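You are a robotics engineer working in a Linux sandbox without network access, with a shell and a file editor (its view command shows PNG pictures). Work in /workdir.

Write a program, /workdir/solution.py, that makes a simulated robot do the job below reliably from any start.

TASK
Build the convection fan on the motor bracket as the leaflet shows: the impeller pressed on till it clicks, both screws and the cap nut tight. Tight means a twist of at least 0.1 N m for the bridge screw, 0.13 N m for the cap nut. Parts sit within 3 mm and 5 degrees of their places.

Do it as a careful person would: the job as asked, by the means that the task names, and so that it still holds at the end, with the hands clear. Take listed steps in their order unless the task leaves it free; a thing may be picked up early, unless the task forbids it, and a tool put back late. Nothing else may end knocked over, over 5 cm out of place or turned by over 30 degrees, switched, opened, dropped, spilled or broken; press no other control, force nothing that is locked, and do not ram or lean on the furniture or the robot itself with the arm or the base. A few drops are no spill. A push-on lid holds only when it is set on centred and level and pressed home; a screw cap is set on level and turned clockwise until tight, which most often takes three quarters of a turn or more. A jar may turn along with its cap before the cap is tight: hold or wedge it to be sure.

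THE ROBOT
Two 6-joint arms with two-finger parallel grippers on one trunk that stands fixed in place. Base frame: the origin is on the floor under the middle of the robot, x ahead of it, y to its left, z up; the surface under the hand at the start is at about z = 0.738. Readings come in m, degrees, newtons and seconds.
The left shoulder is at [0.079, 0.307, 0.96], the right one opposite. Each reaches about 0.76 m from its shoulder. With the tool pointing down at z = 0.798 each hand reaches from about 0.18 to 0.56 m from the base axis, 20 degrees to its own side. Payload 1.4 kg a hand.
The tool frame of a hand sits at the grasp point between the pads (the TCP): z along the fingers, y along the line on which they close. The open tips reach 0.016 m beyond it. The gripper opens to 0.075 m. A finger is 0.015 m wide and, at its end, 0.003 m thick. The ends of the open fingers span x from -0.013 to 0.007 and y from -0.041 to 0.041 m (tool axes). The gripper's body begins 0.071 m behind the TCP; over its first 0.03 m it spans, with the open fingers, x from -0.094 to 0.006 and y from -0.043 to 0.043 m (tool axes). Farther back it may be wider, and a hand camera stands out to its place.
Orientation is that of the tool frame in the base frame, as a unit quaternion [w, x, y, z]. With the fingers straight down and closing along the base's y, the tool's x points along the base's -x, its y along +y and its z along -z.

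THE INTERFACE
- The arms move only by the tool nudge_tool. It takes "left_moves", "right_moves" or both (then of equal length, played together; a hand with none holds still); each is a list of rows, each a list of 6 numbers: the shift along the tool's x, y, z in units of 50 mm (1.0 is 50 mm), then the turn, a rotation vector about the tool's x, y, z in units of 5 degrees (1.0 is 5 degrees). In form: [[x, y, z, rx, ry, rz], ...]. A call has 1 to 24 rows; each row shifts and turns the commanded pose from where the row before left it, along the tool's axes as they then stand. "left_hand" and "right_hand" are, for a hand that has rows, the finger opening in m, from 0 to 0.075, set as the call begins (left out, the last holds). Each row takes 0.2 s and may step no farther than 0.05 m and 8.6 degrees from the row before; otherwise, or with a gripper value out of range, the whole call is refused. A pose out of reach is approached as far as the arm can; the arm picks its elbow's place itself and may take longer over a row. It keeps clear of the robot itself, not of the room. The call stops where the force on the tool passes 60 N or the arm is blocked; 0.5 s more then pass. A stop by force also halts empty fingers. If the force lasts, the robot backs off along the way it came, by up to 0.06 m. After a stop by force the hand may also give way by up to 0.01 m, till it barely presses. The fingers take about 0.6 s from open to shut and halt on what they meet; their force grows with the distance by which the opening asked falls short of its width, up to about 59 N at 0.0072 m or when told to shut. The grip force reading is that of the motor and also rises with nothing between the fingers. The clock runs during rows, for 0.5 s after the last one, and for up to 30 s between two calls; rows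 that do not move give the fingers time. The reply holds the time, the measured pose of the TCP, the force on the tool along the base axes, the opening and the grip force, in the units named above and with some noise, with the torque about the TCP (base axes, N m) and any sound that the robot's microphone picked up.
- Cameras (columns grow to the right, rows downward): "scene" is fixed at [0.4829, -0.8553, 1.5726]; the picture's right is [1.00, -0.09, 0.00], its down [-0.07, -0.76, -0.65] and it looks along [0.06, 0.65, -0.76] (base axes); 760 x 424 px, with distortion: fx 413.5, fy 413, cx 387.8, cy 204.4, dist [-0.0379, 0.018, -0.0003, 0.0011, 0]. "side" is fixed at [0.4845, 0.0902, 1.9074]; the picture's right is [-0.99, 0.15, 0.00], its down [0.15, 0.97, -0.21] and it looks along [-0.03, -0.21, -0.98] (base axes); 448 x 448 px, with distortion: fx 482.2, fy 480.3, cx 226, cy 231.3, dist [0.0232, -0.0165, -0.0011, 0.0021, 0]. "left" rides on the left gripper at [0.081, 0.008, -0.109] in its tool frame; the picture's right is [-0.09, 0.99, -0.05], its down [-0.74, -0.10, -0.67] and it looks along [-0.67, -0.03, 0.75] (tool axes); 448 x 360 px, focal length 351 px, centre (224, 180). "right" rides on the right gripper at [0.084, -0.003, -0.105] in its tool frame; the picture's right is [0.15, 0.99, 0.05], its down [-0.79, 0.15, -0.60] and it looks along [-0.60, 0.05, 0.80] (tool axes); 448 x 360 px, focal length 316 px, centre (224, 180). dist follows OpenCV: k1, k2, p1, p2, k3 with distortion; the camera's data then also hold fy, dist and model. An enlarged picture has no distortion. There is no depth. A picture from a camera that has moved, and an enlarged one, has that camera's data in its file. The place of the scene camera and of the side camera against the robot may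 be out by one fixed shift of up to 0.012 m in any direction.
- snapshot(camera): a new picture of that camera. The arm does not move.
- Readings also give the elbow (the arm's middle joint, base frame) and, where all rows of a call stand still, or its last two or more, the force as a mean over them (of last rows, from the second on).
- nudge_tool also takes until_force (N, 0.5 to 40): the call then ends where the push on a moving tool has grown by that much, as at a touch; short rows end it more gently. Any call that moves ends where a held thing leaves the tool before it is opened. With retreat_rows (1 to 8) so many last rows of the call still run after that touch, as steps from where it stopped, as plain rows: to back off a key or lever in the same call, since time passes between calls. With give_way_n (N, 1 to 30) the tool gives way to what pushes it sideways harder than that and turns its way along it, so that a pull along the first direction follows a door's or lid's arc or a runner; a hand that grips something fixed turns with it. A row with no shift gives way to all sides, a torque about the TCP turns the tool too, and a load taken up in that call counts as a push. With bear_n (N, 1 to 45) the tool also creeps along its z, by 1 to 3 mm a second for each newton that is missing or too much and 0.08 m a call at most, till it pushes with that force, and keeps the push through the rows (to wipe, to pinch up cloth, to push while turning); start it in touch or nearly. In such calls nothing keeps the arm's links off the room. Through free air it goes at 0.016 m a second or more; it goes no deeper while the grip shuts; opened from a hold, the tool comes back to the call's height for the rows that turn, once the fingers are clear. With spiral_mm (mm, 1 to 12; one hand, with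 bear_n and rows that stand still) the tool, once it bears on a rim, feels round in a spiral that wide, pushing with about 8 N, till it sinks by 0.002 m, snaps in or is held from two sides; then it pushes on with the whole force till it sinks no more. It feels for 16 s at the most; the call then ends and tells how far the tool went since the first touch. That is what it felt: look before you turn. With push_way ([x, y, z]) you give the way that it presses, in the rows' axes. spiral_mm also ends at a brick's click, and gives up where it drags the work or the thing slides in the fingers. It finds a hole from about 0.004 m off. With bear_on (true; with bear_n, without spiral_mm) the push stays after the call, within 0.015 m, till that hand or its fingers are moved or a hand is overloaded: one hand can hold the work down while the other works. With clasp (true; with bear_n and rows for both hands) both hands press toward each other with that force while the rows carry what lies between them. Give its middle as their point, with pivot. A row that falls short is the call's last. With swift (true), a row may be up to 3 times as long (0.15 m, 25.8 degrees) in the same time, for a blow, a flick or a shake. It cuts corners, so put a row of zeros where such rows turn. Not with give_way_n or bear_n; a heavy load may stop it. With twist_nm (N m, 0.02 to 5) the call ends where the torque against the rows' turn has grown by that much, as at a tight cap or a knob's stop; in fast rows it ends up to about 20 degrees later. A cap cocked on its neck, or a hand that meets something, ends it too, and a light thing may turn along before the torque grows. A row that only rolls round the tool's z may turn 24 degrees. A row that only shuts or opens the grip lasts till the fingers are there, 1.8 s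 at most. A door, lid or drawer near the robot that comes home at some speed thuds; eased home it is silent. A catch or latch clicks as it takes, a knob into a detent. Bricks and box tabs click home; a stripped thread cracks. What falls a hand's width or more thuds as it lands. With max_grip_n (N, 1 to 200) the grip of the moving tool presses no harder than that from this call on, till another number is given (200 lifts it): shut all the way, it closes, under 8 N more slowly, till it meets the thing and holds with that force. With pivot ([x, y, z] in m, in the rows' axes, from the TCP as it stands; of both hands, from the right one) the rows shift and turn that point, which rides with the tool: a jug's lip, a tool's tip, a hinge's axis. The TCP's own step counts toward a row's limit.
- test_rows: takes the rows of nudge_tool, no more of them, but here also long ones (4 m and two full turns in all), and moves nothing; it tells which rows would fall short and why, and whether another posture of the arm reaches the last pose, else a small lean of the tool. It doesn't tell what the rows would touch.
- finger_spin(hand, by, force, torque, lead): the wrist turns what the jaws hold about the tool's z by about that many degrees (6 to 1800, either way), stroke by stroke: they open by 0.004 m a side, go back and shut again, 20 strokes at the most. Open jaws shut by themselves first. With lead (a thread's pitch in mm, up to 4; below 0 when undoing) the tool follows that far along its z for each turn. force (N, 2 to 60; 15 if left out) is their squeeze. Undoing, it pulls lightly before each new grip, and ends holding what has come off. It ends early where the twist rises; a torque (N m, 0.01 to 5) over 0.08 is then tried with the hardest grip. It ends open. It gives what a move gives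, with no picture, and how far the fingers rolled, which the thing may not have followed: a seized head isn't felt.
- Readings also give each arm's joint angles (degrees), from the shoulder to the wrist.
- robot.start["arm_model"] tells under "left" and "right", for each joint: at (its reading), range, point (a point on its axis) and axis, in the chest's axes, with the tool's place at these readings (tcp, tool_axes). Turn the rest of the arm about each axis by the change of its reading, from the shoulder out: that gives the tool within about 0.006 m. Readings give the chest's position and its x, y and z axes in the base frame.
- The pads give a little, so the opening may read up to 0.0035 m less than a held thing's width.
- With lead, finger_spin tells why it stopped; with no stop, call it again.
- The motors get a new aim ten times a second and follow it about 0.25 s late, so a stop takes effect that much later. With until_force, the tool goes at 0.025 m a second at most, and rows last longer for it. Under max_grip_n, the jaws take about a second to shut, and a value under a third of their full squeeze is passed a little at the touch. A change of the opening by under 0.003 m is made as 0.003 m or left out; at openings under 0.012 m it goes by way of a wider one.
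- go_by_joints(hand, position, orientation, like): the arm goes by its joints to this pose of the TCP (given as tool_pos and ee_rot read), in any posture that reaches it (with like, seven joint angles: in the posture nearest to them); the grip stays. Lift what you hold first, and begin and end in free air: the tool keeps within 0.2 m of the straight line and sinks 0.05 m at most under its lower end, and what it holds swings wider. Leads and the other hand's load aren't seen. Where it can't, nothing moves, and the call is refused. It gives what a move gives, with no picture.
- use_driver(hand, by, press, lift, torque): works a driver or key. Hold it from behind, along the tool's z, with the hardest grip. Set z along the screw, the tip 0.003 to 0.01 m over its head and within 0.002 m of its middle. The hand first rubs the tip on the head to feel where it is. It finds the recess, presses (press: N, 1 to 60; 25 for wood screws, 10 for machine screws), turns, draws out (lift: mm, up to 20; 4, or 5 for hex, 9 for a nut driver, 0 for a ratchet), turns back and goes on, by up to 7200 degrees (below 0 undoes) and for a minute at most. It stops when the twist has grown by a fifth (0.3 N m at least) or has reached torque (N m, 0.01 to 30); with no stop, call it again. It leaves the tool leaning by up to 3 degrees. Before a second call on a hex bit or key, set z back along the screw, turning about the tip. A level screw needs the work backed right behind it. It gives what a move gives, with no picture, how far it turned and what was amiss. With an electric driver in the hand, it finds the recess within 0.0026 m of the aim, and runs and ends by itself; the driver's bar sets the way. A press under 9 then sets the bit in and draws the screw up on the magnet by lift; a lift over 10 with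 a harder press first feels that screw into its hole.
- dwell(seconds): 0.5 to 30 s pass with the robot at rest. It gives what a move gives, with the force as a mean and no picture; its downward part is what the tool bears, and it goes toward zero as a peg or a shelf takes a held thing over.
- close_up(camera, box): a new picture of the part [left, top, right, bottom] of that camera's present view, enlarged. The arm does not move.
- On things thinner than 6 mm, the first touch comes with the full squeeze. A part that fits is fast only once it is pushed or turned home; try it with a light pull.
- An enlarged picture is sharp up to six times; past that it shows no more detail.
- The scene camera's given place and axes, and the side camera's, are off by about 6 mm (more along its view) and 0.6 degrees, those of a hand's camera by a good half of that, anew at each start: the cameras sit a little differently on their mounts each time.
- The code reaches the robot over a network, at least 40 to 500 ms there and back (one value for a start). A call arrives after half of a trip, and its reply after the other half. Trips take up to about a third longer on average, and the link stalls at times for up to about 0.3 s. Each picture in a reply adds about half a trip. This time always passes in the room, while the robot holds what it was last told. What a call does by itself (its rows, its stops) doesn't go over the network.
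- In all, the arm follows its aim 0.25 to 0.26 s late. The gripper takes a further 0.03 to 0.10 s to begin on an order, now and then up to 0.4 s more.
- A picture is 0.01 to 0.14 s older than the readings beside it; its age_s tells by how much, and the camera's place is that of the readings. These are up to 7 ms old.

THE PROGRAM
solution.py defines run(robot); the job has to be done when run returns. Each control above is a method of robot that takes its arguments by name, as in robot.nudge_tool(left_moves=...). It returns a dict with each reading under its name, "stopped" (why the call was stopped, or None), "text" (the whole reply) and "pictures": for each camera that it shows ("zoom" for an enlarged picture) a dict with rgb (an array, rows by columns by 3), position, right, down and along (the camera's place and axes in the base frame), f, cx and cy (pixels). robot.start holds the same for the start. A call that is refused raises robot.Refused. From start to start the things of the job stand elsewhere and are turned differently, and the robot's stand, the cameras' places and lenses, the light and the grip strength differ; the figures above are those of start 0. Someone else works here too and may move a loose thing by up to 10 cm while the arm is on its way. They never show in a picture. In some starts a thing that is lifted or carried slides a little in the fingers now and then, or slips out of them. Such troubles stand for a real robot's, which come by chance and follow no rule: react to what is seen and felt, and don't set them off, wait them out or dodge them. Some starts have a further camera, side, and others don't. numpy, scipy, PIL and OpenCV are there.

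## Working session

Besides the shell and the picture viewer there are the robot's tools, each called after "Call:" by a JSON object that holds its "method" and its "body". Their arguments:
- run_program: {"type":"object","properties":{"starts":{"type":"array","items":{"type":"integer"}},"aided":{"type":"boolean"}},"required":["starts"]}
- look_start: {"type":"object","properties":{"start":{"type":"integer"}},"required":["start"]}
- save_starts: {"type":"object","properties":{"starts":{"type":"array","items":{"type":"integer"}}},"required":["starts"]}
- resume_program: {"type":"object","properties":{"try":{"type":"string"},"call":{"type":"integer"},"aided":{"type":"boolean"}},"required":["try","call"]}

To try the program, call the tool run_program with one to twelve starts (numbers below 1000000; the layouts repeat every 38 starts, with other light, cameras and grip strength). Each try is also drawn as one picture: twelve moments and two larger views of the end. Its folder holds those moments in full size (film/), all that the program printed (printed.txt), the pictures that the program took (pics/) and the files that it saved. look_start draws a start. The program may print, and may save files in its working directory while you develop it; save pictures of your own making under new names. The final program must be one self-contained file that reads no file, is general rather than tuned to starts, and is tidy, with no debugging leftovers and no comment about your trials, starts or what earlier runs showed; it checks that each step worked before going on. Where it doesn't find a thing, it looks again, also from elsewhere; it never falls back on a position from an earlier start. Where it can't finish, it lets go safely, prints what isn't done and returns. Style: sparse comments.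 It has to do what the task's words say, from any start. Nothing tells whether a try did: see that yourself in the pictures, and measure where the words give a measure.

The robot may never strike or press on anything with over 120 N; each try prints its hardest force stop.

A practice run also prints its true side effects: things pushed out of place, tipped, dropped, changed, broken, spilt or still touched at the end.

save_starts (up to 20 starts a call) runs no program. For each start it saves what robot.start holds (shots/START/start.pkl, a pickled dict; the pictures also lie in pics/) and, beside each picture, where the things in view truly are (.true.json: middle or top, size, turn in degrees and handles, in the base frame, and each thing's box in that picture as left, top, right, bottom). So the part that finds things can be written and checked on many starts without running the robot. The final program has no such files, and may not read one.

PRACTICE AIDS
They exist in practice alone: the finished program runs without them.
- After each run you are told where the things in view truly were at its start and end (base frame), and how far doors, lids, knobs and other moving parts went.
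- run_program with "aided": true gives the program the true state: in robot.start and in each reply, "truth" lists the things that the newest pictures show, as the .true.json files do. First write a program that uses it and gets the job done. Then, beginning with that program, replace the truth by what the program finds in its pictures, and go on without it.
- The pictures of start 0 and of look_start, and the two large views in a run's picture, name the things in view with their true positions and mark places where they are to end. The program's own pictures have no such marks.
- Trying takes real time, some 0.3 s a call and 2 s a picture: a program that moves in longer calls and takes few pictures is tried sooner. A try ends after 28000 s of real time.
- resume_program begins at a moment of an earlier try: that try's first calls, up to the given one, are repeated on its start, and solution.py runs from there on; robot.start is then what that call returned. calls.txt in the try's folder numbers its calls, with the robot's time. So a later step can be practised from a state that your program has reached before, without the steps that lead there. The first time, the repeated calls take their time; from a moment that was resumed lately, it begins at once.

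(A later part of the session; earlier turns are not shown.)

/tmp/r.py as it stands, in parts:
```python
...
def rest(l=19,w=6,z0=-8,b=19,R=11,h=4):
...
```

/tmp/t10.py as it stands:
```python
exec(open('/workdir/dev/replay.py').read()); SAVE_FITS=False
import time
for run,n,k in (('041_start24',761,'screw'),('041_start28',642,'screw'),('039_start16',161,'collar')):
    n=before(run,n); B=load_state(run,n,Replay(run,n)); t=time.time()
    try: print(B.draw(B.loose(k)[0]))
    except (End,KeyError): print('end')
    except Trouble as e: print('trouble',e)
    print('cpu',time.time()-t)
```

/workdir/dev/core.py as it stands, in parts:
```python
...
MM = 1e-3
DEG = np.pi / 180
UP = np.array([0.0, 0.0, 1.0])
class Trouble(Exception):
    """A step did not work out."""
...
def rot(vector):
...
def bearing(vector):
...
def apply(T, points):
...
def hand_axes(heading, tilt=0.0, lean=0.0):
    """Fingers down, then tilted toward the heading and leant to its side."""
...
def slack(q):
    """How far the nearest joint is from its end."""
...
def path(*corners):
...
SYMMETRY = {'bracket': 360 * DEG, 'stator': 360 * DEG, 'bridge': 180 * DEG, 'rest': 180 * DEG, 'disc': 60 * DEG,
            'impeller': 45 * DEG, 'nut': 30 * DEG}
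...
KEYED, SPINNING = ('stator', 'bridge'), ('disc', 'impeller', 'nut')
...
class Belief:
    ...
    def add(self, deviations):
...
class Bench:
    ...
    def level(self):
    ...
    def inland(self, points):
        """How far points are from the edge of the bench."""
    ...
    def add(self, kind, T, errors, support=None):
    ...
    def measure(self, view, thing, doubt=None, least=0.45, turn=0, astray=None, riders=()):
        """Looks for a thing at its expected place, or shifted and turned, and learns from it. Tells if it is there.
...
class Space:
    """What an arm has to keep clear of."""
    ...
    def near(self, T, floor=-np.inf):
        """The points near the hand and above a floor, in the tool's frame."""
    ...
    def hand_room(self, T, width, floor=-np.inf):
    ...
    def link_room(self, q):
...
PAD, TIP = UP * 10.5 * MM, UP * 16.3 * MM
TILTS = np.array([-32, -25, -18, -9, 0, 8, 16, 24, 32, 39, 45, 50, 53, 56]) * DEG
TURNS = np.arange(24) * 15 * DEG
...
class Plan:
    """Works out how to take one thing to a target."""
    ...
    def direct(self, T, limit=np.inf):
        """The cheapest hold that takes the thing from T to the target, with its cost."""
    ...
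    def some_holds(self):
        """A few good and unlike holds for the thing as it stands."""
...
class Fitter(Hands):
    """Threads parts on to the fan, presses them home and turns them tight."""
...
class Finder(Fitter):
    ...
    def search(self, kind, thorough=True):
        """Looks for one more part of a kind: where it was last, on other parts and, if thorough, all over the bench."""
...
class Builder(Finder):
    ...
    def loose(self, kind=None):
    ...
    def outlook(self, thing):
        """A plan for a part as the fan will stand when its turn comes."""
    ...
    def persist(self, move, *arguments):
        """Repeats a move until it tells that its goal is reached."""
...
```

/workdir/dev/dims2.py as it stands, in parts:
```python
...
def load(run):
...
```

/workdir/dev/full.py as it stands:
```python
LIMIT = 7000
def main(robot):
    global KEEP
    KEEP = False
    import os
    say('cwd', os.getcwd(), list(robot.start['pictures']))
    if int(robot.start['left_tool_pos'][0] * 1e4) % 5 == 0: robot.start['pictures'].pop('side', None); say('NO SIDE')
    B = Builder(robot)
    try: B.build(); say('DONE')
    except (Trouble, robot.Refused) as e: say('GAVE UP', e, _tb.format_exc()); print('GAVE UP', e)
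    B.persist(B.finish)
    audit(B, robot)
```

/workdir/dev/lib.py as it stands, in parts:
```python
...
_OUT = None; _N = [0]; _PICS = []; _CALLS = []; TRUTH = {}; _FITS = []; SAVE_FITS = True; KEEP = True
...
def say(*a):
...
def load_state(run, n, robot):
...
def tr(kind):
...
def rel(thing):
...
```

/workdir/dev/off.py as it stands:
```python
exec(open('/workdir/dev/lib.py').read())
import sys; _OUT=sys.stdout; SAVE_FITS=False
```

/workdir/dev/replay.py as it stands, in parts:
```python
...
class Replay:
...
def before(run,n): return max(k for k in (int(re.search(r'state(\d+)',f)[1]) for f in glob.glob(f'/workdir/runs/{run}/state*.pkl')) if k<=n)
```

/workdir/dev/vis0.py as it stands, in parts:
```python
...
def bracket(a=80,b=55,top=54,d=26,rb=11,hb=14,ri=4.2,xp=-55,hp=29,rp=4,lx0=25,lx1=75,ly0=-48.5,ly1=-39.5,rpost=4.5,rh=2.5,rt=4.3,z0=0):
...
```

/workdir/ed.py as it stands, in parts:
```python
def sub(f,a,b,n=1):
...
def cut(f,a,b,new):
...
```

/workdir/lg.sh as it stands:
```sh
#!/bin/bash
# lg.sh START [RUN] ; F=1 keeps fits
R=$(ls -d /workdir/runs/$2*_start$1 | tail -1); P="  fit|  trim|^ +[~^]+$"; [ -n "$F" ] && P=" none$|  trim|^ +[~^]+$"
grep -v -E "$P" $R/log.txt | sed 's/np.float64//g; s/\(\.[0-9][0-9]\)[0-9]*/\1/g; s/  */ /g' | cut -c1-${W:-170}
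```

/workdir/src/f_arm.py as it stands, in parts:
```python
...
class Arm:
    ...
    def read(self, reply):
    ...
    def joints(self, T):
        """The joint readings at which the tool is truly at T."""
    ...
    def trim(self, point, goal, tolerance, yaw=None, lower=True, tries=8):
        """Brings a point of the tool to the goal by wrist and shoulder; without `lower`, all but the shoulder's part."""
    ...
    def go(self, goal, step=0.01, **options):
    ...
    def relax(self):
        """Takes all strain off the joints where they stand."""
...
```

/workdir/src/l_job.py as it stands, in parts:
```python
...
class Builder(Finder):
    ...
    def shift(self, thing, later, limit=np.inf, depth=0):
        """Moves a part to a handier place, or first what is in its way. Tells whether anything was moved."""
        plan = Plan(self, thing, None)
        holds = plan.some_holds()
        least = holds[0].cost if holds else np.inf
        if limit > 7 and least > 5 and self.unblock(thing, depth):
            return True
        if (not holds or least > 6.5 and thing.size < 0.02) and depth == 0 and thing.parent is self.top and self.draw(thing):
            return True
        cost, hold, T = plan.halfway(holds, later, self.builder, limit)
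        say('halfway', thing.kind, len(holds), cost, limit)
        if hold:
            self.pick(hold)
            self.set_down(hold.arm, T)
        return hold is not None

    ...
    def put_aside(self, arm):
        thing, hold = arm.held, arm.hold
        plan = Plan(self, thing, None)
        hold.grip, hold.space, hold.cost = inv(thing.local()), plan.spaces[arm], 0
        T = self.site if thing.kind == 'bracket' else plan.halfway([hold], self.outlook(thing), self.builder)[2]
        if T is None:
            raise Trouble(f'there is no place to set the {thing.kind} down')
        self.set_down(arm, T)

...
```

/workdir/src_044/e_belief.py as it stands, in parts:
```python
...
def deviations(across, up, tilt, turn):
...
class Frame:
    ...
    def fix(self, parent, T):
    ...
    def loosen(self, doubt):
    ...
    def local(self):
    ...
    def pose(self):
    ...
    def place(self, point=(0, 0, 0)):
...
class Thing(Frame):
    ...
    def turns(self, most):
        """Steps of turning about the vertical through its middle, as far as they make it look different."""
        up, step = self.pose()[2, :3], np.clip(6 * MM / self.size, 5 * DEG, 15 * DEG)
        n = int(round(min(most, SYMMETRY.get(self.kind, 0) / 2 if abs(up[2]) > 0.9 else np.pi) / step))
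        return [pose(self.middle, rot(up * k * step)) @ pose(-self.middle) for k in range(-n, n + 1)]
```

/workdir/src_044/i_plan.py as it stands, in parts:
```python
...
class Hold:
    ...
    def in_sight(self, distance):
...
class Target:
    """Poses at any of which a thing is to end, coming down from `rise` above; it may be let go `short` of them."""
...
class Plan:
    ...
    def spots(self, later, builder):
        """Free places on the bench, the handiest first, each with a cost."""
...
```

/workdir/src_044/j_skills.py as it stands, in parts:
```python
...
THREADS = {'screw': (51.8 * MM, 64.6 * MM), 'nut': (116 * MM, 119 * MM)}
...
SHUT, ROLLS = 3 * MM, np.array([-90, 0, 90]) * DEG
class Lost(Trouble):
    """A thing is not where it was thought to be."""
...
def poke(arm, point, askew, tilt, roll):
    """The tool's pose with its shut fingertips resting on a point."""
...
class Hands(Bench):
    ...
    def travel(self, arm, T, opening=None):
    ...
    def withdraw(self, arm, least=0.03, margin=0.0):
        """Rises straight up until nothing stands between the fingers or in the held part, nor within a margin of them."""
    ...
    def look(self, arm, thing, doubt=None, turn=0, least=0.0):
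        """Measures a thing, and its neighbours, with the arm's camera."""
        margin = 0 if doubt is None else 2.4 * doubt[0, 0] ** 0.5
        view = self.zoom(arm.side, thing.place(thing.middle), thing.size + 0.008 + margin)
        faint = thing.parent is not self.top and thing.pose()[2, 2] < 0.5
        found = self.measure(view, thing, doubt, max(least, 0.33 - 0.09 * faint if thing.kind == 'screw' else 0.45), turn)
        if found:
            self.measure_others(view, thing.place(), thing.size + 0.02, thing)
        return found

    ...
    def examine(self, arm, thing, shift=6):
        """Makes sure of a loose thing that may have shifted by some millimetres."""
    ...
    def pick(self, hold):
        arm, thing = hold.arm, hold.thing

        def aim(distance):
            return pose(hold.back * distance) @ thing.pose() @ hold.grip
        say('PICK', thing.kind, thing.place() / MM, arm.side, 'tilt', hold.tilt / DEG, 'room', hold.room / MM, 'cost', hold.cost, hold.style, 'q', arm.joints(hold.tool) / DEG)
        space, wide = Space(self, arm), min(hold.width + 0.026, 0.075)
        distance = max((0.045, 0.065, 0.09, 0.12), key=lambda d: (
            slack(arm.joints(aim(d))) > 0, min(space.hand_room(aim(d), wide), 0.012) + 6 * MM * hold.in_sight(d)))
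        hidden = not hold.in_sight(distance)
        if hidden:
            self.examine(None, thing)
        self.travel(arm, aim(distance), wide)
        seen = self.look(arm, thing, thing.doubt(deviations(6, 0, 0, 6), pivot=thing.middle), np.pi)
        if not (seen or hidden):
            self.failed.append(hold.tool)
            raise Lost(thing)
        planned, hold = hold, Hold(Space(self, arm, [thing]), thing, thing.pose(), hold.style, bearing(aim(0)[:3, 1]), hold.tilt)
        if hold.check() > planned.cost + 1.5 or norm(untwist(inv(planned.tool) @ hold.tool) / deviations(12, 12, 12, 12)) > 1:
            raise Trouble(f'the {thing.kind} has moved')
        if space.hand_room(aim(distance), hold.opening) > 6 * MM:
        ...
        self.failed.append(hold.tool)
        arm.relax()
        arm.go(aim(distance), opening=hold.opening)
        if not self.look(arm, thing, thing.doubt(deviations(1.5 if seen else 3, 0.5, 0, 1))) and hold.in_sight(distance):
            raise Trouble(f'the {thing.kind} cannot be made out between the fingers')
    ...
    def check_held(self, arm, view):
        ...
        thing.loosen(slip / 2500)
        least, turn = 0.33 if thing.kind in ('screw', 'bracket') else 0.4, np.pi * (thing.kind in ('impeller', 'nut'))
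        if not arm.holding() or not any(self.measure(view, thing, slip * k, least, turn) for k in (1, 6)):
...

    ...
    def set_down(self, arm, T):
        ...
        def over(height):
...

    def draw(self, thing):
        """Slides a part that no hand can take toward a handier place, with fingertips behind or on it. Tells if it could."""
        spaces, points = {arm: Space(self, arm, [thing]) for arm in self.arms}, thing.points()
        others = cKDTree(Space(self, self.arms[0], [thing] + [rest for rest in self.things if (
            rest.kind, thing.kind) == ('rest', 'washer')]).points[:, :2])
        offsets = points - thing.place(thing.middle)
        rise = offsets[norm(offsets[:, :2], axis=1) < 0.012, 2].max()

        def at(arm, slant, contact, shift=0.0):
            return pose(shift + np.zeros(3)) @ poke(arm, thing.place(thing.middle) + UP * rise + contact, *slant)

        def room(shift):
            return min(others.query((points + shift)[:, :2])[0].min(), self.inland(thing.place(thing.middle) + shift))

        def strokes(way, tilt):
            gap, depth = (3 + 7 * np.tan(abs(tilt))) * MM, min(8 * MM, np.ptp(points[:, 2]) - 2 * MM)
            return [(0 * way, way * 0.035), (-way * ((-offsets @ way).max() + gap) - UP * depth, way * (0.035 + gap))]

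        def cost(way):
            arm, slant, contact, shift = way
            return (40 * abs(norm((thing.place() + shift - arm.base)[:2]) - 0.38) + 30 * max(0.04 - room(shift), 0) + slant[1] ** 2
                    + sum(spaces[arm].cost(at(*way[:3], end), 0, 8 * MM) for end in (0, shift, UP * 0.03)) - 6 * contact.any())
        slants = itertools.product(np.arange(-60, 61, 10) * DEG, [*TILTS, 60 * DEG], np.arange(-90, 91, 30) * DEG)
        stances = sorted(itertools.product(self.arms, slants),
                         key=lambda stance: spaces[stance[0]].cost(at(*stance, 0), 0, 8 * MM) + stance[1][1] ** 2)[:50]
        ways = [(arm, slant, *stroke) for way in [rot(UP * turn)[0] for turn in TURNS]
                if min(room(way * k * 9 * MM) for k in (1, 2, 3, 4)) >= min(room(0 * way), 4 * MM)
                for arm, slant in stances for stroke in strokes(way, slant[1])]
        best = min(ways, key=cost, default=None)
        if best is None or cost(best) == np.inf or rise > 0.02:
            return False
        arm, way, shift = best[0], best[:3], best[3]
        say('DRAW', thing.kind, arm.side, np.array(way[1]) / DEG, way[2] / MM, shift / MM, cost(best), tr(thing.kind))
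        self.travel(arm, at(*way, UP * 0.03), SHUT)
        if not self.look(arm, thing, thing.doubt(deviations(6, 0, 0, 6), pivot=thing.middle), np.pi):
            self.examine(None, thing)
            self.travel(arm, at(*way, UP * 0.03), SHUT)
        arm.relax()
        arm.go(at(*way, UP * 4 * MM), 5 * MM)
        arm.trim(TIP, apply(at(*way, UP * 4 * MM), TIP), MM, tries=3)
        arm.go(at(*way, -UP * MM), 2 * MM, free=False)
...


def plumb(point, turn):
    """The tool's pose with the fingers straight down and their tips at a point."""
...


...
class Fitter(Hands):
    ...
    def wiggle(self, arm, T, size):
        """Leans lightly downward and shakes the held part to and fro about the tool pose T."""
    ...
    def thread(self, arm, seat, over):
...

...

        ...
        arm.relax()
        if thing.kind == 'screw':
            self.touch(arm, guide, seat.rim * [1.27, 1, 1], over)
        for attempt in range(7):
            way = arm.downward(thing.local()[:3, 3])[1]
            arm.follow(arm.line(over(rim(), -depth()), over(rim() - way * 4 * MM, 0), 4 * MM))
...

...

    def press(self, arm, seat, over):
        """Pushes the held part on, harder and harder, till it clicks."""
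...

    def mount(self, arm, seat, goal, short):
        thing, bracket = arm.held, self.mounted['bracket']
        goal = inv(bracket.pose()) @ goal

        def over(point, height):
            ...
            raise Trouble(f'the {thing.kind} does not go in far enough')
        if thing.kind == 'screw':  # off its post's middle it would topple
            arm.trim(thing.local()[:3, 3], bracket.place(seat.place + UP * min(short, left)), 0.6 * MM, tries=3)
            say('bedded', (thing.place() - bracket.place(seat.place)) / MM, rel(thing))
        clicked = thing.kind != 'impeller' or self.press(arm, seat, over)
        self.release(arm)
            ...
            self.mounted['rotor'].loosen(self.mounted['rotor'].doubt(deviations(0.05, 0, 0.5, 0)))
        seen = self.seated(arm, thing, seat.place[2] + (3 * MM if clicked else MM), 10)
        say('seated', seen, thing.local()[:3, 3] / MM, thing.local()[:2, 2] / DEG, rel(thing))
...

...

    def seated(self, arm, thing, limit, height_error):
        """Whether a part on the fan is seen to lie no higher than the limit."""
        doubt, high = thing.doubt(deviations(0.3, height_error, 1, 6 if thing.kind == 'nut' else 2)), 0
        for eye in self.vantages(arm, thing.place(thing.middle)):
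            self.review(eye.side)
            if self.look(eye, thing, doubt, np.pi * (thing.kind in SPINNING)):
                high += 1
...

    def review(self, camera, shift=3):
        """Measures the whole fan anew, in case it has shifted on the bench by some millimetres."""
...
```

View /workdir/pics/m.png

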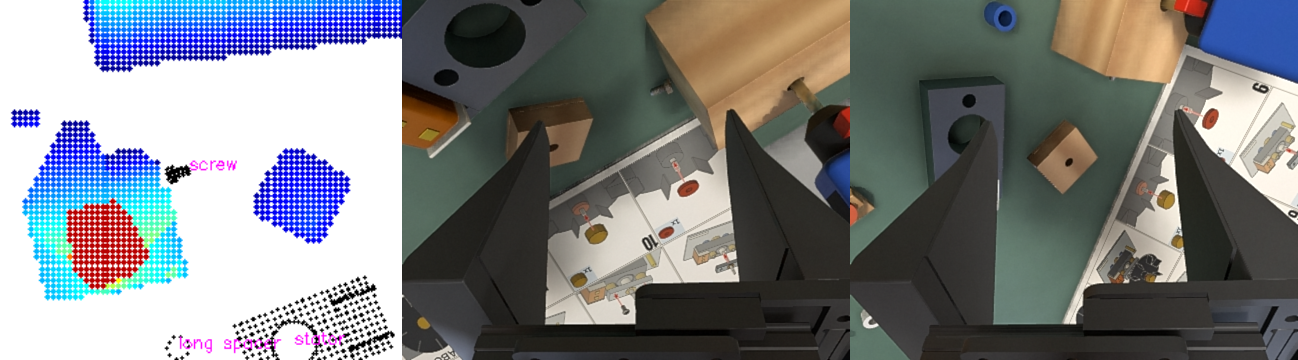

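```bash
cd /workdir && cat ed.py && cat > /tmp/e1.py <<'E'
exec(open('/workdir/ed.py').read())
cut('j_skills.py','    def draw(self, thing):','def plumb(','''    def draw(self, thing):
        """Slides a part that no hand can take toward a handier place, with fingertips behind it. Tells if it could."""
        spaces, points = {arm: Space(self, arm, [thing]) for arm in self.arms}, thing.points()
        others = cKDTree(Space(self, self.arms[0], [thing] + [rest for rest in self.things if (
            rest.kind, thing.kind) == ('rest', 'washer')]).points[:, :2])
        offsets = points - thing.place(thing.middle)
        rise = offsets[norm(offsets[:, :2], axis=1) < 0.012, 2].max()
        for space in spaces.values():  # the fingers may brush what stands right beside the part
            space.points = space.points[cKDTree(points[:, :2]).query(space.points[:, :2])[0] > 0.01]

        def at(arm, slant, contact, shift=0.0):
            return pose(shift + np.zeros(3)) @ poke(arm, thing.place(thing.middle) + UP * rise + contact, *slant)

        def room(shift):
            return min(others.query((points + shift)[:, :2])[0].min(), self.inland(thing.place(thing.middle) + shift))

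        def stroke(way, tilt, aside):
            gap, depth = (3 + 7 * np.tan(abs(tilt))) * MM, min(8 * MM, np.ptp(points[:, 2]) - 2 * MM)
            return np.cross(UP, way) * aside - way * ((-offsets @ way).max() + gap) - UP * depth, way * (0.035 + gap)

        def cost(way):
            arm, slant, contact, shift = way
            return (40 * abs(norm((thing.place() + shift - arm.base)[:2]) - 0.38) + 30 * max(0.04 - room(shift), 0)
                    + slant[1] ** 2 + 600 * abs(np.cross(contact, shift)[2]) / norm(shift)
                    + sum(spaces[arm].cost(at(*way[:3], end), 0, 8 * MM) for end in (0, shift, UP * 0.03)))
        slants = itertools.product(np.arange(-60, 61, 10) * DEG, [*TILTS, 60 * DEG], np.arange(-90, 91, 30) * DEG)
        stances = sorted(itertools.product(self.arms, slants),
                         key=lambda stance: spaces[stance[0]].cost(at(*stance, 0), 0, 8 * MM) + stance[1][1] ** 2)[:50]
        ways = [(arm, slant, *stroke(way, slant[1], aside * MM)) for way in [rot(UP * turn)[0] for turn in TURNS]
                if min(room(way * k * 9 * MM) for k in (1, 2, 3, 4)) >= min(room(0 * way), 4 * MM)
                for arm, slant in stances for aside in (-5, 0, 5)]
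        best = min(ways, key=cost, default=None)
        if best is None or cost(best) == np.inf or rise > 0.02:
            return False
        arm, way, shift = best[0], best[:3], best[3]
        say('DRAW', thing.kind, arm.side, np.array(way[1]) / DEG, way[2] / MM, shift / MM, cost(best), tr(thing.kind))
        self.travel(arm, at(*way, UP * 0.03), SHUT)
        if not self.look(arm, thing, thing.doubt(deviations(6, 0, 0, 6), pivot=thing.middle), np.pi):
            self.examine(None, thing)
            self.travel(arm, at(*way, UP * 0.03), SHUT)
        arm.relax()
        arm.go(at(*way, UP * 4 * MM), 5 * MM)
        arm.trim(TIP, apply(at(*way, UP * 4 * MM), TIP), MM, tries=3)
        arm.go(at(*way, -UP * MM), 2 * MM, free=False)
        say('draw', (apply(arm.pose(), TIP) - thing.place()) / MM, arm.reply[arm.side + '_contact_force'], tr(thing.kind))
        arm.go(at(*way, shift), 3 * MM, free=False, push=0.5)
        say('drawn', (apply(arm.pose(), TIP) - thing.place()) / MM, arm.reply[arm.side + '_contact_force'], tr(thing.kind))
        thing.fix(self.top, pose(0.5 * shift) @ thing.pose())
        thing.loosen(thing.doubt(deviations(6, 0.3, 0.1, 3), pivot=thing.middle))
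        self.withdraw(arm)
        self.examine(arm, thing, 11)
        return True


''')
sub('j_skills.py','''        if thing.kind == 'screw':  # off its post's middle it would topple
            arm.trim(thing.local()[:3, 3], bracket.place(seat.place + UP * min(short, left)), 0.6 * MM, tries=3)
            say('bedded', (thing.place() - bracket.place(seat.place)) / MM, rel(thing))
''','''        if thing.kind == 'screw':
            self.bed(arm, bracket.place(seat.place + UP * min(short, left)), over)
            say('bedded', (thing.place() - bracket.place(seat.place)) / MM, rel(thing))
''')
sub('j_skills.py','''    def press(self, arm, seat, over):''','''    def bed(self, arm, home, over):
        """Works a screw down on to the middle of its post; off it, it would topple."""
        thing = arm.held
        for shake in (False, True, True):
            if shake:
                say('rebed', (thing.place() - home) / MM, arm.reply[arm.side + '_contact_force'], rel(thing))
                self.wiggle(arm, over(home, 0), 6 * MM)
            arm.trim(thing.local()[:3, 3], home, 0.6 * MM, tries=3)
            if (thing.place() - home)[2] < 1.6 * MM:
                break

    def press(self, arm, seat, over):''')
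sub('e_belief.py','''        """Steps of turning about the vertical through its middle, as far as they make it look different."""
        up, step = self.pose()[2, :3], np.clip(6 * MM / self.size, 5 * DEG, 15 * DEG)
        n = int(round(min(most, SYMMETRY.get(self.kind, 0) / 2 if abs(up[2]) > 0.9 else np.pi) / step))
        return [pose(self.middle, rot(up * k * step)) @ pose(-self.middle) for k in range(-n, n + 1)]
''','''        """Steps of turning about the vertical, as far as they make it look different; for a screw in a hole, of leaning."""
        up, step = self.pose()[2, :3], np.clip(6 * MM / self.size, 5 * DEG, 15 * DEG)
        if most and self.kind == 'screw' and up[2] > 0.97:
            leans = [[0, 0, 0]] + [rot(UP * k * 30 * DEG)[0] * 22 * DEG for k in range(12)]
            return [pose(self.middle / 3, rot(lean)) @ pose(-self.middle / 3) for lean in leans]
        n = int(round(min(most, SYMMETRY.get(self.kind, 0) / 2 if abs(up[2]) > 0.97 else np.pi) / step))
        return [pose(self.middle, rot(up * k * step)) @ pose(-self.middle) for k in range(-n, n + 1)]
''')
sub('j_skills.py','''        """Whether a part on the fan is seen to lie no higher than the limit."""
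        doubt, high = thing.doubt(deviations(0.3, height_error, 1, 6 if thing.kind == 'nut' else 2)), 0
''','''        """Whether a part on the fan is seen to be upright and no higher than the limit."""
        doubt, seen = thing.doubt(deviations(0.3, height_error, 1, 6 if thing.kind == 'nut' else 2)), 0
''')
cut('j_skills.py','''            if self.look(eye, thing, doubt, np.pi * (thing.kind in SPINNING)):''','    def review(','''            if self.look(eye, thing, doubt, np.pi * (thing.kind in SPINNING or loose)):
                if thing.local()[2, 3] < limit and thing.local()[2, 2] > 0.97:
                    return True
                seen += 1
                if seen > 1:
                    break
        if not seen:
            say('unseen', rel(thing))
            raise Lost(thing)
        return False

''')
sub('j_skills.py','def seated(self, arm, thing, limit, height_error):','def seated(self, arm, thing, limit, height_error, loose=False):')
sub('j_skills.py','''seen = self.seated(arm, thing, seat.place[2] + (3 * MM if clicked else MM), 10)''','''seen = self.seated(arm, thing, seat.place[2] + (3 * MM if clicked else MM), 2 if screw else 10, screw)''')
sub('j_skills.py','''        thing, bracket = arm.held, self.mounted['bracket']
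        goal = inv''','''        thing, bracket, screw = arm.held, self.mounted['bracket'], seat.kind == 'screw'
        goal = inv''')
sub('j_skills.py','''        if thing.kind == 'screw':
            self.bed(''','''        if screw:
            self.bed(''')
E
python3 /tmp/e1.py && ./build.sh dev/full.py && sed -i "s/for run,n,k in (/for run,n,k in (('044_start62',165,'screw'),('044_start62',277,'screw'),/" /tmp/t10.py && python3 /tmp/t10.py 2>&1 | cut -c1-200
cat > /tmp/t40.py <<'E'
exec(open('/workdir/dev/replay.py').read())
for run,n0,n1 in (('044_start44',776,783),('044_start44',797,803)):
    n=before(run,n0); print(n)
E
python3 /tmp/t40.py; for d in runs/044_start*; do grep -B12 "seated True" $d/log.txt | grep -A12 "bedded" | grep "fit.*screw" | tail -n 4 | awk '{printf "%s/%s ", $6,$8}'; echo; done
```

```text
def sub(f,a,b,n=1):
    f='/workdir/'+(f if '/' in f else 'src/'+f); s=open(f).read()
    assert s.count(a)>=1 and (n==0 or s.count(a)==n),(f,a,s.count(a)); open(f,'w').write(s.replace(a,b))
def cut(f,a,b,new):
    f='/workdir/'+(f if '/' in f else 'src/'+f); s=open(f).read(); i=s.index(a); j=s.index(b,i) if b else len(s); open(f,'w').write(s[:i]+new+s[j:])
#165 DRAW screw left [-60.   8. -60.] [11.35  0.   -8.  ] [-38.98  -0.     0.  ] 2.2880151061705893 []
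end
cpu 10.488268375396729
#277 DRAW screw left [-60.   8. -60.] [11.35  0.   -8.  ] [-38.98  -0.     0.  ] 2.2863179597087537 []
end
cpu 10.562676191329956
#761 DRAW screw left [30. 50. 60.] [15.58  8.99 -8.  ] [-40.13 -23.17   0.  ] 12.112558076471476 []
end
cpu 7.358058929443359
#642 DRAW screw left [-10.  53.  60.] [  9.24 -16.01  -8.  ] [-23.64  40.95   0.  ] 18.318236070589954 []
end
cpu 7.5709991455078125
#158 DRAW collar right [-10.  60.  60.] [22.34  5.99 -8.  ] [-48.42 -12.97   0.  ] 12.994957807667406 []
end
cpu 8.720035791397095
741
741
```

```bash
cd /workdir && sed -i "s/B.draw(B.loose(k)\[0\])/B.draw(max(B.loose(k),key=lambda t:t.place()[0]))/" /tmp/t10.py && python3 /tmp/t10.py 2>&1 | cut -c1-200 | head -6
cat > /tmp/t40.py <<'E'
exec(open('/workdir/dev/replay.py').read())
import sys
# replay each screw mount with the old code's state, then compare upright and leaning fits on the recorded pictures
for run in sorted(os.path.basename(d) for d in glob.glob('/workdir/runs/044_start*')):
    L=open(f'/workdir/runs/{run}/log.txt').read().split('\n')
    for i,l in enumerate(L):
        if 'bedded' not in l: continue
        e=next(x for x in L[i:] if ' seated ' in x or 'unseen' in x)
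        n1=int(e.split()[0][1:]); n0=int(l.split()[0][1:])
        ks=sorted(int(re.search(r'state(\d+)',f)[1]) for f in glob.glob(f'/workdir/runs/{run}/state*.pkl'))
        n=before(run,n0); B=load_state(run,n,Replay(run,n1))
        Fitter.bed=lambda self,arm,home,over: arm.trim(arm.held.local()[:3, 3], home, 0.6 * MM, tries=3)
        import io; _OUT=io.StringIO()
        try: B.persist(B.fill,next(s for s in B.seats if not s.done))
        except (End,KeyError,Trouble) as x: pass
        o=[x for x in _OUT.getvalue().split('\n') if x and x[0]=='#' and int(x.split()[0][1:])>n0]
        print(run[4:],e[e.rfind('T('):], ' '.join(x.split()[0][1:]+':'+x.split()[5] for x in o if 'fit' in x and 'screw score' in x and int(x.split()[7])>90), [x[:60] for x in o if 'seated' in x or 'unseen' in x],_N[0]-n1)
E
python3 /tmp/t40.py 2>&1 | cut -c1-250
```

```text
False
cpu 2.975008487701416
#277 DRAW screw left [30. 45. 60.] [15.49 -1.03 -8.  ] [-43.47 -11.65   0.  ] 19.227599787300733 []
end
cpu 4.761042356491089
#761 DRAW screw left [30. 50. 60.] [15.58  8.99 -8.  ] [-40.13 -23.17   0.  ] 12.112558076471476 []
start40 T(-26,1,57 y121 t0)  ['#547 seated True [-26.32  -0.14  55.57] [ 0.16 -0.22] T(-26,'] 1
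start40 T(-26,-0,52 y-39 t0)  ['#799 unseen T(-26,-0,52 y-39 t0)'] 1
start40 T(25,-0,57 y66 t0)  ['#960 seated True [25.96  0.09 55.69] [-0.11  0.02] T(25,-0,5'] 1
start42 T(-26,-0,57 y-16 t0)  ['#507 seated True [-25.96  -0.49  56.24] [0.   0.03] T(-26,-0'] 1
start42 T(26,0,57 y57 t0)  ['#727 seated True [25.85  0.02 55.94] [-0.19  0.06] T(26,0,57'] 1
start43 T(-26,0,57 y169 t0)  ['#460 seated True [-26.06  -0.51  55.54] [ 0.17 -0.22] T(-26,'] 1
start43 T(18,-4,60 y-158 t76)  ['#695 seated False [24.81  0.77 58.93] [-0.88 22.37] T(18,-4,'] 1
start43 T(26,0,57 y-117 t0)  ['#782 seated True [26.12 -0.08 55.93] [0.28 0.21] T(26,0,57 y'] 1
start44 T(-26,-0,57 y-34 t0)  ['#562 seated True [-26.59  -0.03  56.16] [-0.15 -0.33] T(-26,'] 1
start44 T(25,1,57 y25 t21)  ['#772 seated False [26.44 -0.98 58.05] [-18.62  10.2 ] T(25,1'] 0
start45 T(-25,1,56 y4 t0)  ['#536 seated True [-25.99  -0.08  55.59] [ 0.09 -0.27] T(-25,'] 1
start45 T(25,-0,56 y43 t0)  ['#730 seated True [25.93  0.87 55.75] [0.13 0.27] T(25,-0,56 '] 1
start46 T(-25,0,57 y-61 t0)  ['#486 seated True [-25.63   0.04  56.36] [0.16 0.02] T(-25,0,'] 1
start46 T(25,-0,57 y77 t0)  ['#673 seated True [26.32  0.17 56.34] [-0.35  0.85] T(25,-0,5'] 1
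start54 T(-26,0,57 y-68 t0)  ['#647 seated True [-26.12   0.61  55.76] [-0.44 -0.19] T(-26,'] 1
start54 T(27,0,57 y15 t0)  ['#1097 seated True [26.02 -0.01 56.79] [ 0.06 -0.04] T(27,0,5'] 1
start58 T(-26,-1,57 y-114 t0)  ['#672 seated True [-26.41  -0.41  55.79] [ 0.08 -0.19] T(-26,'] 1
start58 T(26,0,57 y-92 t0)  ['#935 seated True [25.38 -0.02 56.68] [ 0.12 -0.1 ] T(26,0,57'] 1
start66 T(-26,0,57 y67 t0)  ['#562 seated True [-25.76   0.13  56.06] [ 0.5  -0.26] T(-26,'] 1
start66 T(26,-1,57 y67 t0)  ['#774 seated True [25.96 -0.04 56.24] [ 0.01 -0.05] T(26,-1,5'] 1
start69 T(-25,1,57 y-45 t0)  ['#582 seated True [-26.1   -0.11  56.76] [0.31 0.12] T(-25,1,'] 1
start69 T(26,0,57 y-26 t0)  ['#747 seated True [25.89 -0.21 56.97] [-0.04  0.03] T(26,0,57'] 1
```

```bash
cd /workdir && sed -i "s/int(x.split()\[7\])>90/True/; s/^import sys/import sys; SAVE_FITS=True/; s/044_start\*/044_start4[2345]/" /tmp/t40.py && python3 /tmp/t40.py 2>&1 | cut -c1-230
cat > /tmp/t41.py <<'E'
exec(open('/workdir/dev/replay.py').read()); SAVE_FITS=False
B=load_state('044_start62',165,None); t=max(B.loose('screw'),key=lambda t:t.place()[0]); m=t.place(t.middle); print(m/MM, B.level())
c=B.clutter; near=c[(abs(c[:,0]-.655)<.075)&(abs(c[:,1]-.31)<.04)]
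xs=np.unique(near[:,0].round(3))[::-1]; ys=np.arange(.344,.275,-.004)
print('   ',' '.join('%3d'%round(y*1000) for y in ys))
for x in xs[::2]: print(round(x*1000),' '.join('%3d'%(1000*(near[(abs(near[:,0]-x)<.001)&(abs(near[:,1]-y)<.001),2].max(initial=B.level())-B.level())) for y in ys))
A=B.arms[0]; S=Space(B,A,[t]); R=[]
for sl in itertools.product(np.arange(-60, 81, 10) * DEG, [*TILTS, 60 * DEG], np.arange(-120, 121, 15) * DEG):
    T=poke(A,m+[.012,0,-.003],*sl); q=A.joints(T)
    if slack(q)>1*DEG: R.append((S.hand_room(T,0,0)/MM,S.link_room(q)/MM,slack(q)/DEG,*np.array(sl)/DEG))
print(np.array(sorted(R,reverse=True)[:12]))
E
python3 /tmp/t41.py; python3 - <<'E'
import pickle
C=pickle.load(open('/workdir/runs/044_start62/log.pkl','rb'))[0]
seen=set()
for c in C[:300]:
    for t in c[3].get('truth',[]):
        if ('block' in t['name'] or 'driver' in t['name']) and t['name'] not in seen: seen.add(t['name']); print({k:v for k,v in t.items() if k!='box'})
E
```

```text
start42 T(-26,-0,57 y-16 t0) 506:0.71 507:0.76 507:0.76 ['#507 seated True [-25.96  -0.49  56.24] [0.   0.03] T(-26,-0'] 1
start42 T(26,0,57 y57 t0) 726:0.73 726:0.77 727:0.72 727:0.72 ['#727 seated True [25.85  0.02 55.94] [-0.19  0.06] T(26,0,57'] 1
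start43 T(-26,0,57 y169 t0) 459:0.62 459:0.88 460:0.85 ['#460 seated True [-26.06  -0.51  55.54] [ 0.17 -0.22] T(-26,'] 1
start43 T(18,-4,60 y-158 t76) 688:0.29 688:0.86 689:0.19 689:0.24 691:0.29 691:0.62 692:0.19 692:0.39 694:0.14 694:0.68 695:0.03 695:0.25 ['#695 seated False [24.81  0.77 58.93] [-0.88 22.37] T(18,-4,'] 1
start43 T(26,0,57 y-117 t0) 781:0.74 781:0.76 782:0.83 ['#782 seated True [26.12 -0.08 55.93] [0.28 0.21] T(26,0,57 y'] 1
start44 T(-26,-0,57 y-34 t0) 561:0.65 562:0.54 562:0.59 ['#562 seated True [-26.59  -0.03  56.16] [-0.15 -0.33] T(-26,'] 1
start44 T(25,1,57 y25 t21) 767:0.86 767:0.45 768:0.21 768:0.84 771:0.70 771:0.64 772:0.77 772:0.78 774:0.72 774:0.73 ['#772 seated False [26.44 -0.98 58.05] [-18.62  10.2 ] T(25,1'] 0
start45 T(-25,1,56 y4 t0) 535:0.73 536:0.73 536:0.73 ['#536 seated True [-25.99  -0.08  55.59] [ 0.09 -0.27] T(-25,'] 1
start45 T(25,-0,56 y43 t0) 729:0.86 729:0.66 730:0.90 ['#730 seated True [25.93  0.87 55.75] [0.13 0.27] T(25,-0,56 '] 1
[685.2  301.17 746.51] 0.7423381181809869
    344 340 336 332 328 324 320 316 312 308 304 300 296 292 288 284 280 276
700   1   5   5   9  13   0   0   0   0   0   0   0   0   0   0   0   0   0
692  21  25  29  33  33  37  41   5   0   0   0   0   0   0   0   0   0   0
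684  45  49  53  53  57  61  61  65   0   0   0   0   0   0   0   0   0   0
676  69  69  73  73  77  77  77  77   0   0   0   0   0   0   0   0   0   0
668  81  81  81  85  85  85  89  89  89  93   0   0   0   0   0   0   0   0
660 241  93  93  93  93  97  97 101 101 101   0   0   0   0   0   0   0   0
652 241 241 241 105 105 105 109 109 109 113 113   0   0   0   0   0   0   0
644 241 241 241 241 117 117 117 117 121  81  77   0   0   0   0   0   0   0
636 241 241 241 241 241 125 129  89  85  85  77  73   0   0   0   0   0   0
628 241 241 241 241 241 241  97  93  89  85  81  77   0   0   0   0   0   0
620 241 241 241 241 241 101  97  97  89  85  85  93  77   0   0   0   0   0
612 241 241 241 113 109 105 101  97  93 125 117  93  81   0   0   0   0   0
604 129 121 105  93  81   0   0   0   0   0   0   0   0   0   0   0   0   0
[[ 1.33 41.46  2.44 40.   50.   30.  ]
 [ 0.64 28.78 38.75 20.   53.   60.  ]
 [ 0.62 34.71 21.53 30.   50.   45.  ]
 [ 0.42 41.32 21.13 30.   50.   60.  ]
 [-0.14 36.43 27.08 30.   53.   45.  ]
 [-1.12 43.48 11.36 30.   45.   75.  ]
 [-1.34 25.14 37.6  10.   56.   90.  ]
 [-1.41 31.2  41.87 20.   56.   60.  ]
 [-1.43 26.04 36.69 10.   60.   90.  ]
 [-1.55 39.02  8.58 30.   45.   60.  ]
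 [-1.6  20.34 44.39 10.   53.   75.  ]
 [-2.02 28.7  28.22 20.   45.   75.  ]]
```

```bash
cd /workdir && cat > /tmp/e2.py <<'E'
exec(open('/workdir/ed.py').read())
sub('j_skills.py','def seated(self, arm, thing, limit, height_error, loose=False):','def seated(self, arm, thing, limit, height_error):')
sub('j_skills.py','2 if screw else 10, screw)','3 if screw else 10)')
sub('j_skills.py','''            if self.look(eye, thing, doubt, np.pi * (thing.kind in SPINNING or loose)):
''','''            if self.look(eye, thing, doubt, np.pi * (screw or thing.kind in SPINNING), 0.5 * screw) or (
                    screw and self.look(eye, thing, doubt)):
''')
sub('j_skills.py','''        doubt, seen = thing.doubt(deviations(0.3, height_error, 1, 6 if thing.kind == 'nut' else 2)), 0
''','''        doubt = thing.doubt(deviations(0.3, height_error, 1, 6 if thing.kind == 'nut' else 2))
        screw, seen = thing.kind == 'screw', 0
''')
sub('j_skills.py','''    def draw(self, thing):
        """Slides a part that no hand can take toward a handier place, with fingertips behind it. Tells if it could."""''','''    def draw(self, thing, brush):
        """Slides a part that no hand can take toward a handier place, with fingertips behind it. Tells if it could.

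        The map errs on the safe side, so the fingers may brush what it shows within some distance of the part."""''')
sub('j_skills.py','''        for space in spaces.values():  # the fingers may brush what stands right beside the part
            space.points = space.points[cKDTree(points[:, :2]).query(space.points[:, :2])[0] > 0.01]''','''        for space in spaces.values():
            space.points = space.points[cKDTree(points[:, :2]).query(space.points[:, :2])[0] > brush]''')
sub('l_job.py','''        if (not holds or least > 6.5 and thing.size < 0.02) and depth == 0 and thing.parent is self.top and self.draw(thing):
            return True''','''        if (not holds or least > 6.5 and thing.size < 0.02) and depth == 0 and thing.parent is self.top and any(
                self.draw(thing, brush) for brush in ([0] if holds else [0, 0.025, 0.04])):
            return True''')
# lying nut, blind picks, letting go anyhow
sub('j_skills.py','''        faint = thing.parent is not self.top and thing.pose()[2, 2] < 0.5
        found = self.measure(view, thing, doubt, max(least, 0.33 - 0.09 * faint if thing.kind == 'screw' else 0.45), turn)''','''        lying = thing.pose()[2, 2] < 0.5
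        usual = {'screw': 0.33 - 0.09 * (lying and thing.parent is not self.top), 'nut': 0.45 - 0.13 * lying}
        found = self.measure(view, thing, doubt, max(least, usual.get(thing.kind, 0.45)), turn)''')
sub('j_skills.py','''        hidden = not hold.in_sight(distance)
        if hidden:''','''        faint = len(self.failed) > 2
        hidden = faint or not hold.in_sight(distance)
        if hidden:''')
sub('j_skills.py','''0.5, 0, 1))) and hold.in_sight(distance):''','''0.5, 0, 1))) and hold.in_sight(distance) > faint:''')
sub('j_skills.py','''        if not self.look(arm, thing, thing.doubt(deviations(1.5 if seen else 3, 0.5, 0, 1))) and hold.in_sight(distance) > faint:
''','''        seen = self.look(arm, thing, thing.doubt(deviations(1.5 if seen else 3, 0.5, 0, 1)))
        if hold.in_sight(distance) and not (seen or faint):
''')
sub('j_skills.py',"0.33 if thing.kind in ('screw', 'bracket') else 0.4","0.33 if thing.kind in (*THREADS, 'bracket') else 0.4")
sub('l_job.py','''        if T is None:
            raise Trouble(f'there is no place to set the {thing.kind} down')
        self.set_down(arm, T)''','''        self.set_down(arm, plan.anyhow(hold) if T is None else T)''')
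s=open('/workdir/src/i_plan.py').read().rstrip('\n')+'''

    def anyhow(self, hold):
        """A pose in which a thing that sits awry in the fingers can be let go on the bench, to fall over there."""
        for _, spot in self.spots(self, hold.arm):
            T = pose(spot, hand_axes(bearing(spot - hold.arm.base))) @ inv(hold.grip)
            T[2, 3] += spot[2] - apply(T, self.thing.skin)[:, 2].min()
            if Target([T]).cost(hold) < np.inf:
                return T
        raise Trouble(f'there is no place to set the {self.thing.kind} down')

'''
open('/workdir/src/i_plan.py','w').write(s)
E
python3 /tmp/e2.py && ./build.sh dev/full.py && python3 /tmp/t10.py 2>&1 | head -0; sed -i "s/print(B.draw(\(max(B.loose(k),key=lambda t:t.place()\[0\])\)))/print(any(B.draw(\1,b) or print(b) for b in (0,.025,.04)))/" /tmp/t10.py; python3 /tmp/t10.py 2>&1 | cut -c1-160 | head -9; ./lg.sh 43 044 | grep "TROUBLE\|FOUND nut\|PICK nut" | cut -c1-140; ls runs/044_start43/state1*.pkl | xargs -n1 basename | tr '\n' ' '
```

```text
0
#165 DRAW screw left [30. 50. 60.] [-14.79  -9.14  -8.  ] [44.76 11.99  0.  ] 22.238885501358254 []
end
cpu 7.005384922027588
#277 DRAW screw left [30. 45. 60.] [15.49 -1.03 -8.  ] [-43.47 -11.65   0.  ] 19.227599787300733 []
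end
cpu 4.864267826080322
#761 DRAW screw left [30. 50. 60.] [15.58  8.99 -8.  ] [-40.13 -23.17   0.  ] 12.112558076471476 []
end
#16 FOUND nut [ 458.54 -184.91 746.43] 1.0 None [([473, -167, 749], -172.0, 0)]
#637 TROUBLE the screw is not tight yet []
#695 TROUBLE the screw is not where it should be [([360, 148, 808], -158.0, 76), ([393, 176, 799], -9.0, 0)]
#1046 TROUBLE the disc does not go on []
#1192 PICK nut [ 470.59 -170.19 736.9 ] right tilt 0.0 room 10.00 cost 0.00 Style(x=0, z=7, width=26.3, floor=0, cost=0, axis=None, turn=0, 
#1213 PICK nut [330.26 -30.22 737.2 ] left tilt 0.0 room 10.00 cost 0.00 Style(x=0, z=7, width=26.3, floor=0, cost=0, axis=None, turn=0, lea
#1227 TROUBLE the left arm was stopped: stopped in row 7 (left hand): the held thing left the tool; the commanded pose is now the measured o
#1236 FOUND nut [381.43 -78.15 755.89] 0.0 None [([382, -70, 753], 27.0, 85)]
#1236 PICK nut [385.17 -82.84 755.86] left tilt 53.0 room 8.50 cost 0.69 Style(x=0, z=7, width=26.3, floor=0, cost=0, axis=None, turn=0, lea
#1238 TROUBLE the nut is not where it should be [([382, -70, 753], 27.0, 85)]
#1243 FOUND nut [384.41 -77.65 750.69] -0.0 None [([382, -70, 753], 27.0, 85)]
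#1243 PICK nut [388.29 -82.23 750.69] left tilt 53.0 room 3.30 cost 3.90 Style(x=0, z=7, width=26.3, floor=0, cost=0, axis=None, turn=0, lea
#1245 TROUBLE the nut is not where it should be [([382, -70, 753], 27.0, 85)]
#1249 FOUND nut [385.34 -84.6 756.44] 0.0 None [([382, -70, 753], 27.0, 85)]
#1249 PICK nut [389. -89.35 756.42] left tilt 53.0 room 9.05 cost 4.69 Style(x=0, z=7, width=26.3, floor=0, cost=0, axis=None, turn=0, lean=
#1251 TROUBLE the nut is not where it should be [([382, -70, 753], 27.0, 85)]
#1258 FOUND nut [387.22 -81.56 750.03] 0.0 None [([382, -70, 753], 27.0, 85)]
#1258 PICK nut [390.98 -86.24 750.01] left tilt 53.0 room 2.64 cost 8.57 Style(x=0, z=7, width=26.3, floor=0, cost=0, axis=None, turn=0, lea
#1263 TROUBLE the nut is not where it should be [([382, -70, 753], 27.0, 85)]
#1272 FOUND nut [386.48 -90.45 755.13] 0.0 None [([382, -70, 753], 27.0, 85)]
#1272 PICK nut [390.23 -95.13 755.12] left tilt 53.0 room 7.74 cost 8.69 Style(x=0, z=7, width=26.3, floor=0, cost=0, axis=None, turn=0, lea
#1274 TROUBLE the nut is not where it should be [([382, -70, 753], 27.0, 85)]
#1284 FOUND nut [381.97 -77.73 758.03] -0.0 None [([382, -70, 753], 27.0, 85)]
#1284 PICK nut [378.25 -73.02 758.09] right tilt 0.0 room 10.00 cost 0.49 Style(x=0, z=7, width=26.3, floor=0, cost=0, axis=None, turn=0, le
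#1286 TROUBLE the nut has moved []
#1287 PICK nut [392.39 -80.53 759.12] left tilt 53.0 room 10.00 cost 10.70 Style(x=0, z=7, width=26.3, floor=0, cost=0, axis=None, turn=0, l
#1291 TROUBLE the nut is not where it should be [([382, -70, 753], 27.0, 85)]
state1005.pkl state1071.pkl state1079.pkl state1097.pkl state1120.pkl state1132.pkl state1166.pkl state1176.pkl state1192.pkl state1213.pkl state1224.pkl state1291.pkl state146.pkl state169.pkl state183.pkl 
```

```bash
cd /workdir && cat > /tmp/e3.py <<'E'
exec(open('/workdir/ed.py').read())
sub('j_skills.py','>= min(room(0 * way), 4 * MM)\n','>= min(room(0 * way), 4 * MM) - brush\n')
E
python3 /tmp/e3.py && ./build.sh dev/full.py && python3 /tmp/t10.py 2>&1 | cut -c1-160 | head -3
cat > dev/res.py <<'E'
def main(robot):
    global KEEP
    KEEP = False
    B = load_state('044_start62', 165, robot)
    try: B.persist(B.prepare); say('DONE')
    except (Trouble, robot.Refused) as e: say('GAVE UP', e, _tb.format_exc()); print('GAVE UP', e)
    for t in B.loose('screw'): say('holds', t.place() / MM, [round(h.cost, 1) for h in Plan(B, t, None).some_holds()], B.outlook(t).direct(t.pose())[0])
E
./build.sh dev/res.py
```

```text
0
#165 DRAW screw left [30. 50. 60.] [-14.79  -9.14  -8.  ] [44.76 11.99  0.  ] 22.238885501358254 []
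end
```

Call:
{"method": "resume_program", "body": {"try": "044_start62", "call": 165, "aided": true}}

```text
start 62: the program ran to its end; ended at 351 s after 23 calls; force stops 0; side effects: none; picture: runs/045_start62/film.png
truly, at the start (base frame, m): motor bracket middle [0.658, 0.049, 0.774], turned -66.0 degrees; long spacer middle [0.661, -0.078, 0.753], turned -179.0 degrees; short spacer middle [0.417, 0.201, 0.751], turned 79.0 degrees; long spacer middle [0.562, 0.3, 0.753], turned 79.0 degrees; short spacer middle [0.694, -0.331, 0.751], turned 94.0 degrees; motor rotor middle [0.419, 0.04, 0.805], turned 137.0 degrees; motor stator middle [0.571, 0.201, 0.76], turned -69.0 degrees; thrust bush middle [0.546, 0.032, 0.751], turned -91.0 degrees; bearing bridge middle [0.501, 0.032, 0.75], turned -50.0 degrees; cooling disc middle [0.455, -0.024, 0.751], turned -2.0 degrees; shaft collar middle [0.53, 0.382, 0.751], turned 129.0 degrees; fiber washer middle [0.497, 0.141, 0.761], turned -126.0 degrees; bridge screw middle [0.459, 0.086, 0.749], turned 62.0 degrees; bridge screw middle [0.689, 0.299, 0.749], turned 60.0 degrees; fan impeller middle [0.556, -0.213, 0.754], turned -36.0 degrees; cap nut middle [0.584, -0.373, 0.754], turned 122.0 degrees
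truly, at the end (base frame, m): motor bracket middle [0.405, 0.199, 0.774], turned -87.0 degrees; long spacer middle [0.661, -0.078, 0.753], turned -179.0 degrees; short spacer middle [0.392, 0.329, 0.751], turned 91.0 degrees; long spacer middle [0.562, 0.3, 0.753], turned 79.0 degrees; short spacer middle [0.694, -0.331, 0.751], turned 94.0 degrees; motor rotor middle [0.419, 0.04, 0.805], turned 137.0 degrees; motor stator middle [0.571, 0.201, 0.76], turned -69.0 degrees; thrust bush middle [0.546, 0.032, 0.751], turned -91.0 degrees; bearing bridge middle [0.501, 0.032, 0.75], turned -50.0 degrees; cooling disc middle [0.455, -0.024, 0.751], turned -2.0 degrees; shaft collar middle [0.53, 0.382, 0.751], turned 129.0 degrees; fiber washer middle [0.497, 0.141, 0.761], turned -126.0 degrees; bridge screw middle [0.459, 0.086, 0.749], turned 62.0 degrees; bridge screw middle [0.714, 0.311, 0.749], turned 69.0 degrees; fan impeller middle [0.556, -0.213, 0.754], turned -36.0 degrees; cap nut middle [0.584, -0.373, 0.754], turned 122.0 degrees
```

```bash
cd /workdir && ./lg.sh 62 045 | cut -c1-200 | tail -12
cat >> /tmp/t41.py <<'E'
print()
pts=t.points(); P0=S.points.copy()
for brush in (0.025,0.04,0.055):
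  S.points=P0[cKDTree(pts[:,:2]).query(P0[:,:2])[0]>brush]
  slants = itertools.product(np.arange(-60, 61, 10) * DEG, [*TILTS, 60 * DEG], np.arange(-90, 91, 30) * DEG)
  st=sorted(slants,key=lambda sl:S.cost(poke(A,m+UP*.005,*sl),0,8*MM))[:50]
  out=[]
  for a in range(0,360,30):
    w=np.array([np.cos(a*DEG),np.sin(a*DEG),0])
    c=[[S.cost(poke(A,m-w*.018-UP*.003+e,*sl),0,8*MM) for e in (0,w*.045,UP*.03)] for sl in st]
    out.append((a,np.round(np.min(c,0)).tolist(),np.round(np.sum(c,1).min())))
  print(brush,' '.join(f'{a}:{b}={c}' for a,b,c in out))
E
python3 /tmp/t41.py | tail -3 | sed 's/\.0//g; s/, /,/g'
```

```text
#165 DRAW screw left [30. 50. 60.] [-14.79 -9.14 -8. ] [44.76 11.99 0. ] 22.23 [([459, 86, 749], 62.0, 76), ([689, 299, 749], 60.0, 76)]
#179 draw [-17.93 -1.12 3.39] [-3.9, 0.0, 2.7] [([459, 86, 749], 62.0, 76), ([689, 299, 749], 60.0, 76)]
#180 drawn [27.5 9.37 4.2 ] [-3.9, 0.0, 1.2] [([459, 86, 749], 62.0, 76), ([714, 311, 749], 73.0, 75)]
#188 CHECKPOINT
#188 prepare screw [14.0, 14.0]
#188 halfway screw 0 inf inf
#188 prepare nut [(0.01), (0.01)]
#188 prepare stator [(0.38), (0.38)]
#188 DONE
#188 holds [463.04 82.62 744.55] [(0.0), (0.1), (0.3), (0.5), (1.6), (2.1), (2.3), (5.8), (6.0), (6.1), (6.5)] 1.66
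#188 holds [715.25 304.36 744.46] [] inf
#188 real 81.77 cpu 43.91 MB 137
025 0:[inf,inf,2]=inf 30:[2,inf,0]=inf 60:[0,inf,0]=inf 90:[2,inf,0]=inf 120:[inf,inf,0]=inf 150:[5,inf,0]=inf 180:[inf,inf,1]=inf 210:[inf,1,3]=inf 240:[inf,1,inf]=inf 270:[inf,1,inf]=inf 300:[inf,inf,inf]=inf 330:[inf,inf,inf]=inf
04 0:[inf,inf,0]=inf 30:[2,1,0]=3 60:[0,4,0]=5 90:[0,inf,0]=inf 120:[0,inf,0]=inf 150:[0,inf,0]=inf 180:[2,3,0]=inf 210:[1,1,0]=3 240:[1,0,1]=3 270:[inf,0,1]=inf 300:[inf,1,2]=inf 330:[3,2,3]=inf
055 0:[inf,3,0]=inf 30:[2,1,0]=3 60:[0,0,0]=1 90:[0,4,0]=inf 120:[0,inf,0]=inf 150:[0,inf,0]=inf 180:[1,3,0]=inf 210:[1,1,0]=3 240:[0,0,0]=1 270:[2,0,0]=5 300:[inf,1,1]=inf 330:[3,2,0]=inf
```

```bash
cd /workdir && sed -i 's/\[0, 0.025, 0.04\]/[0, 0.04, 0.06]/' src/l_job.py && ./build.sh dev/res.py
```

```text
(no output)
```

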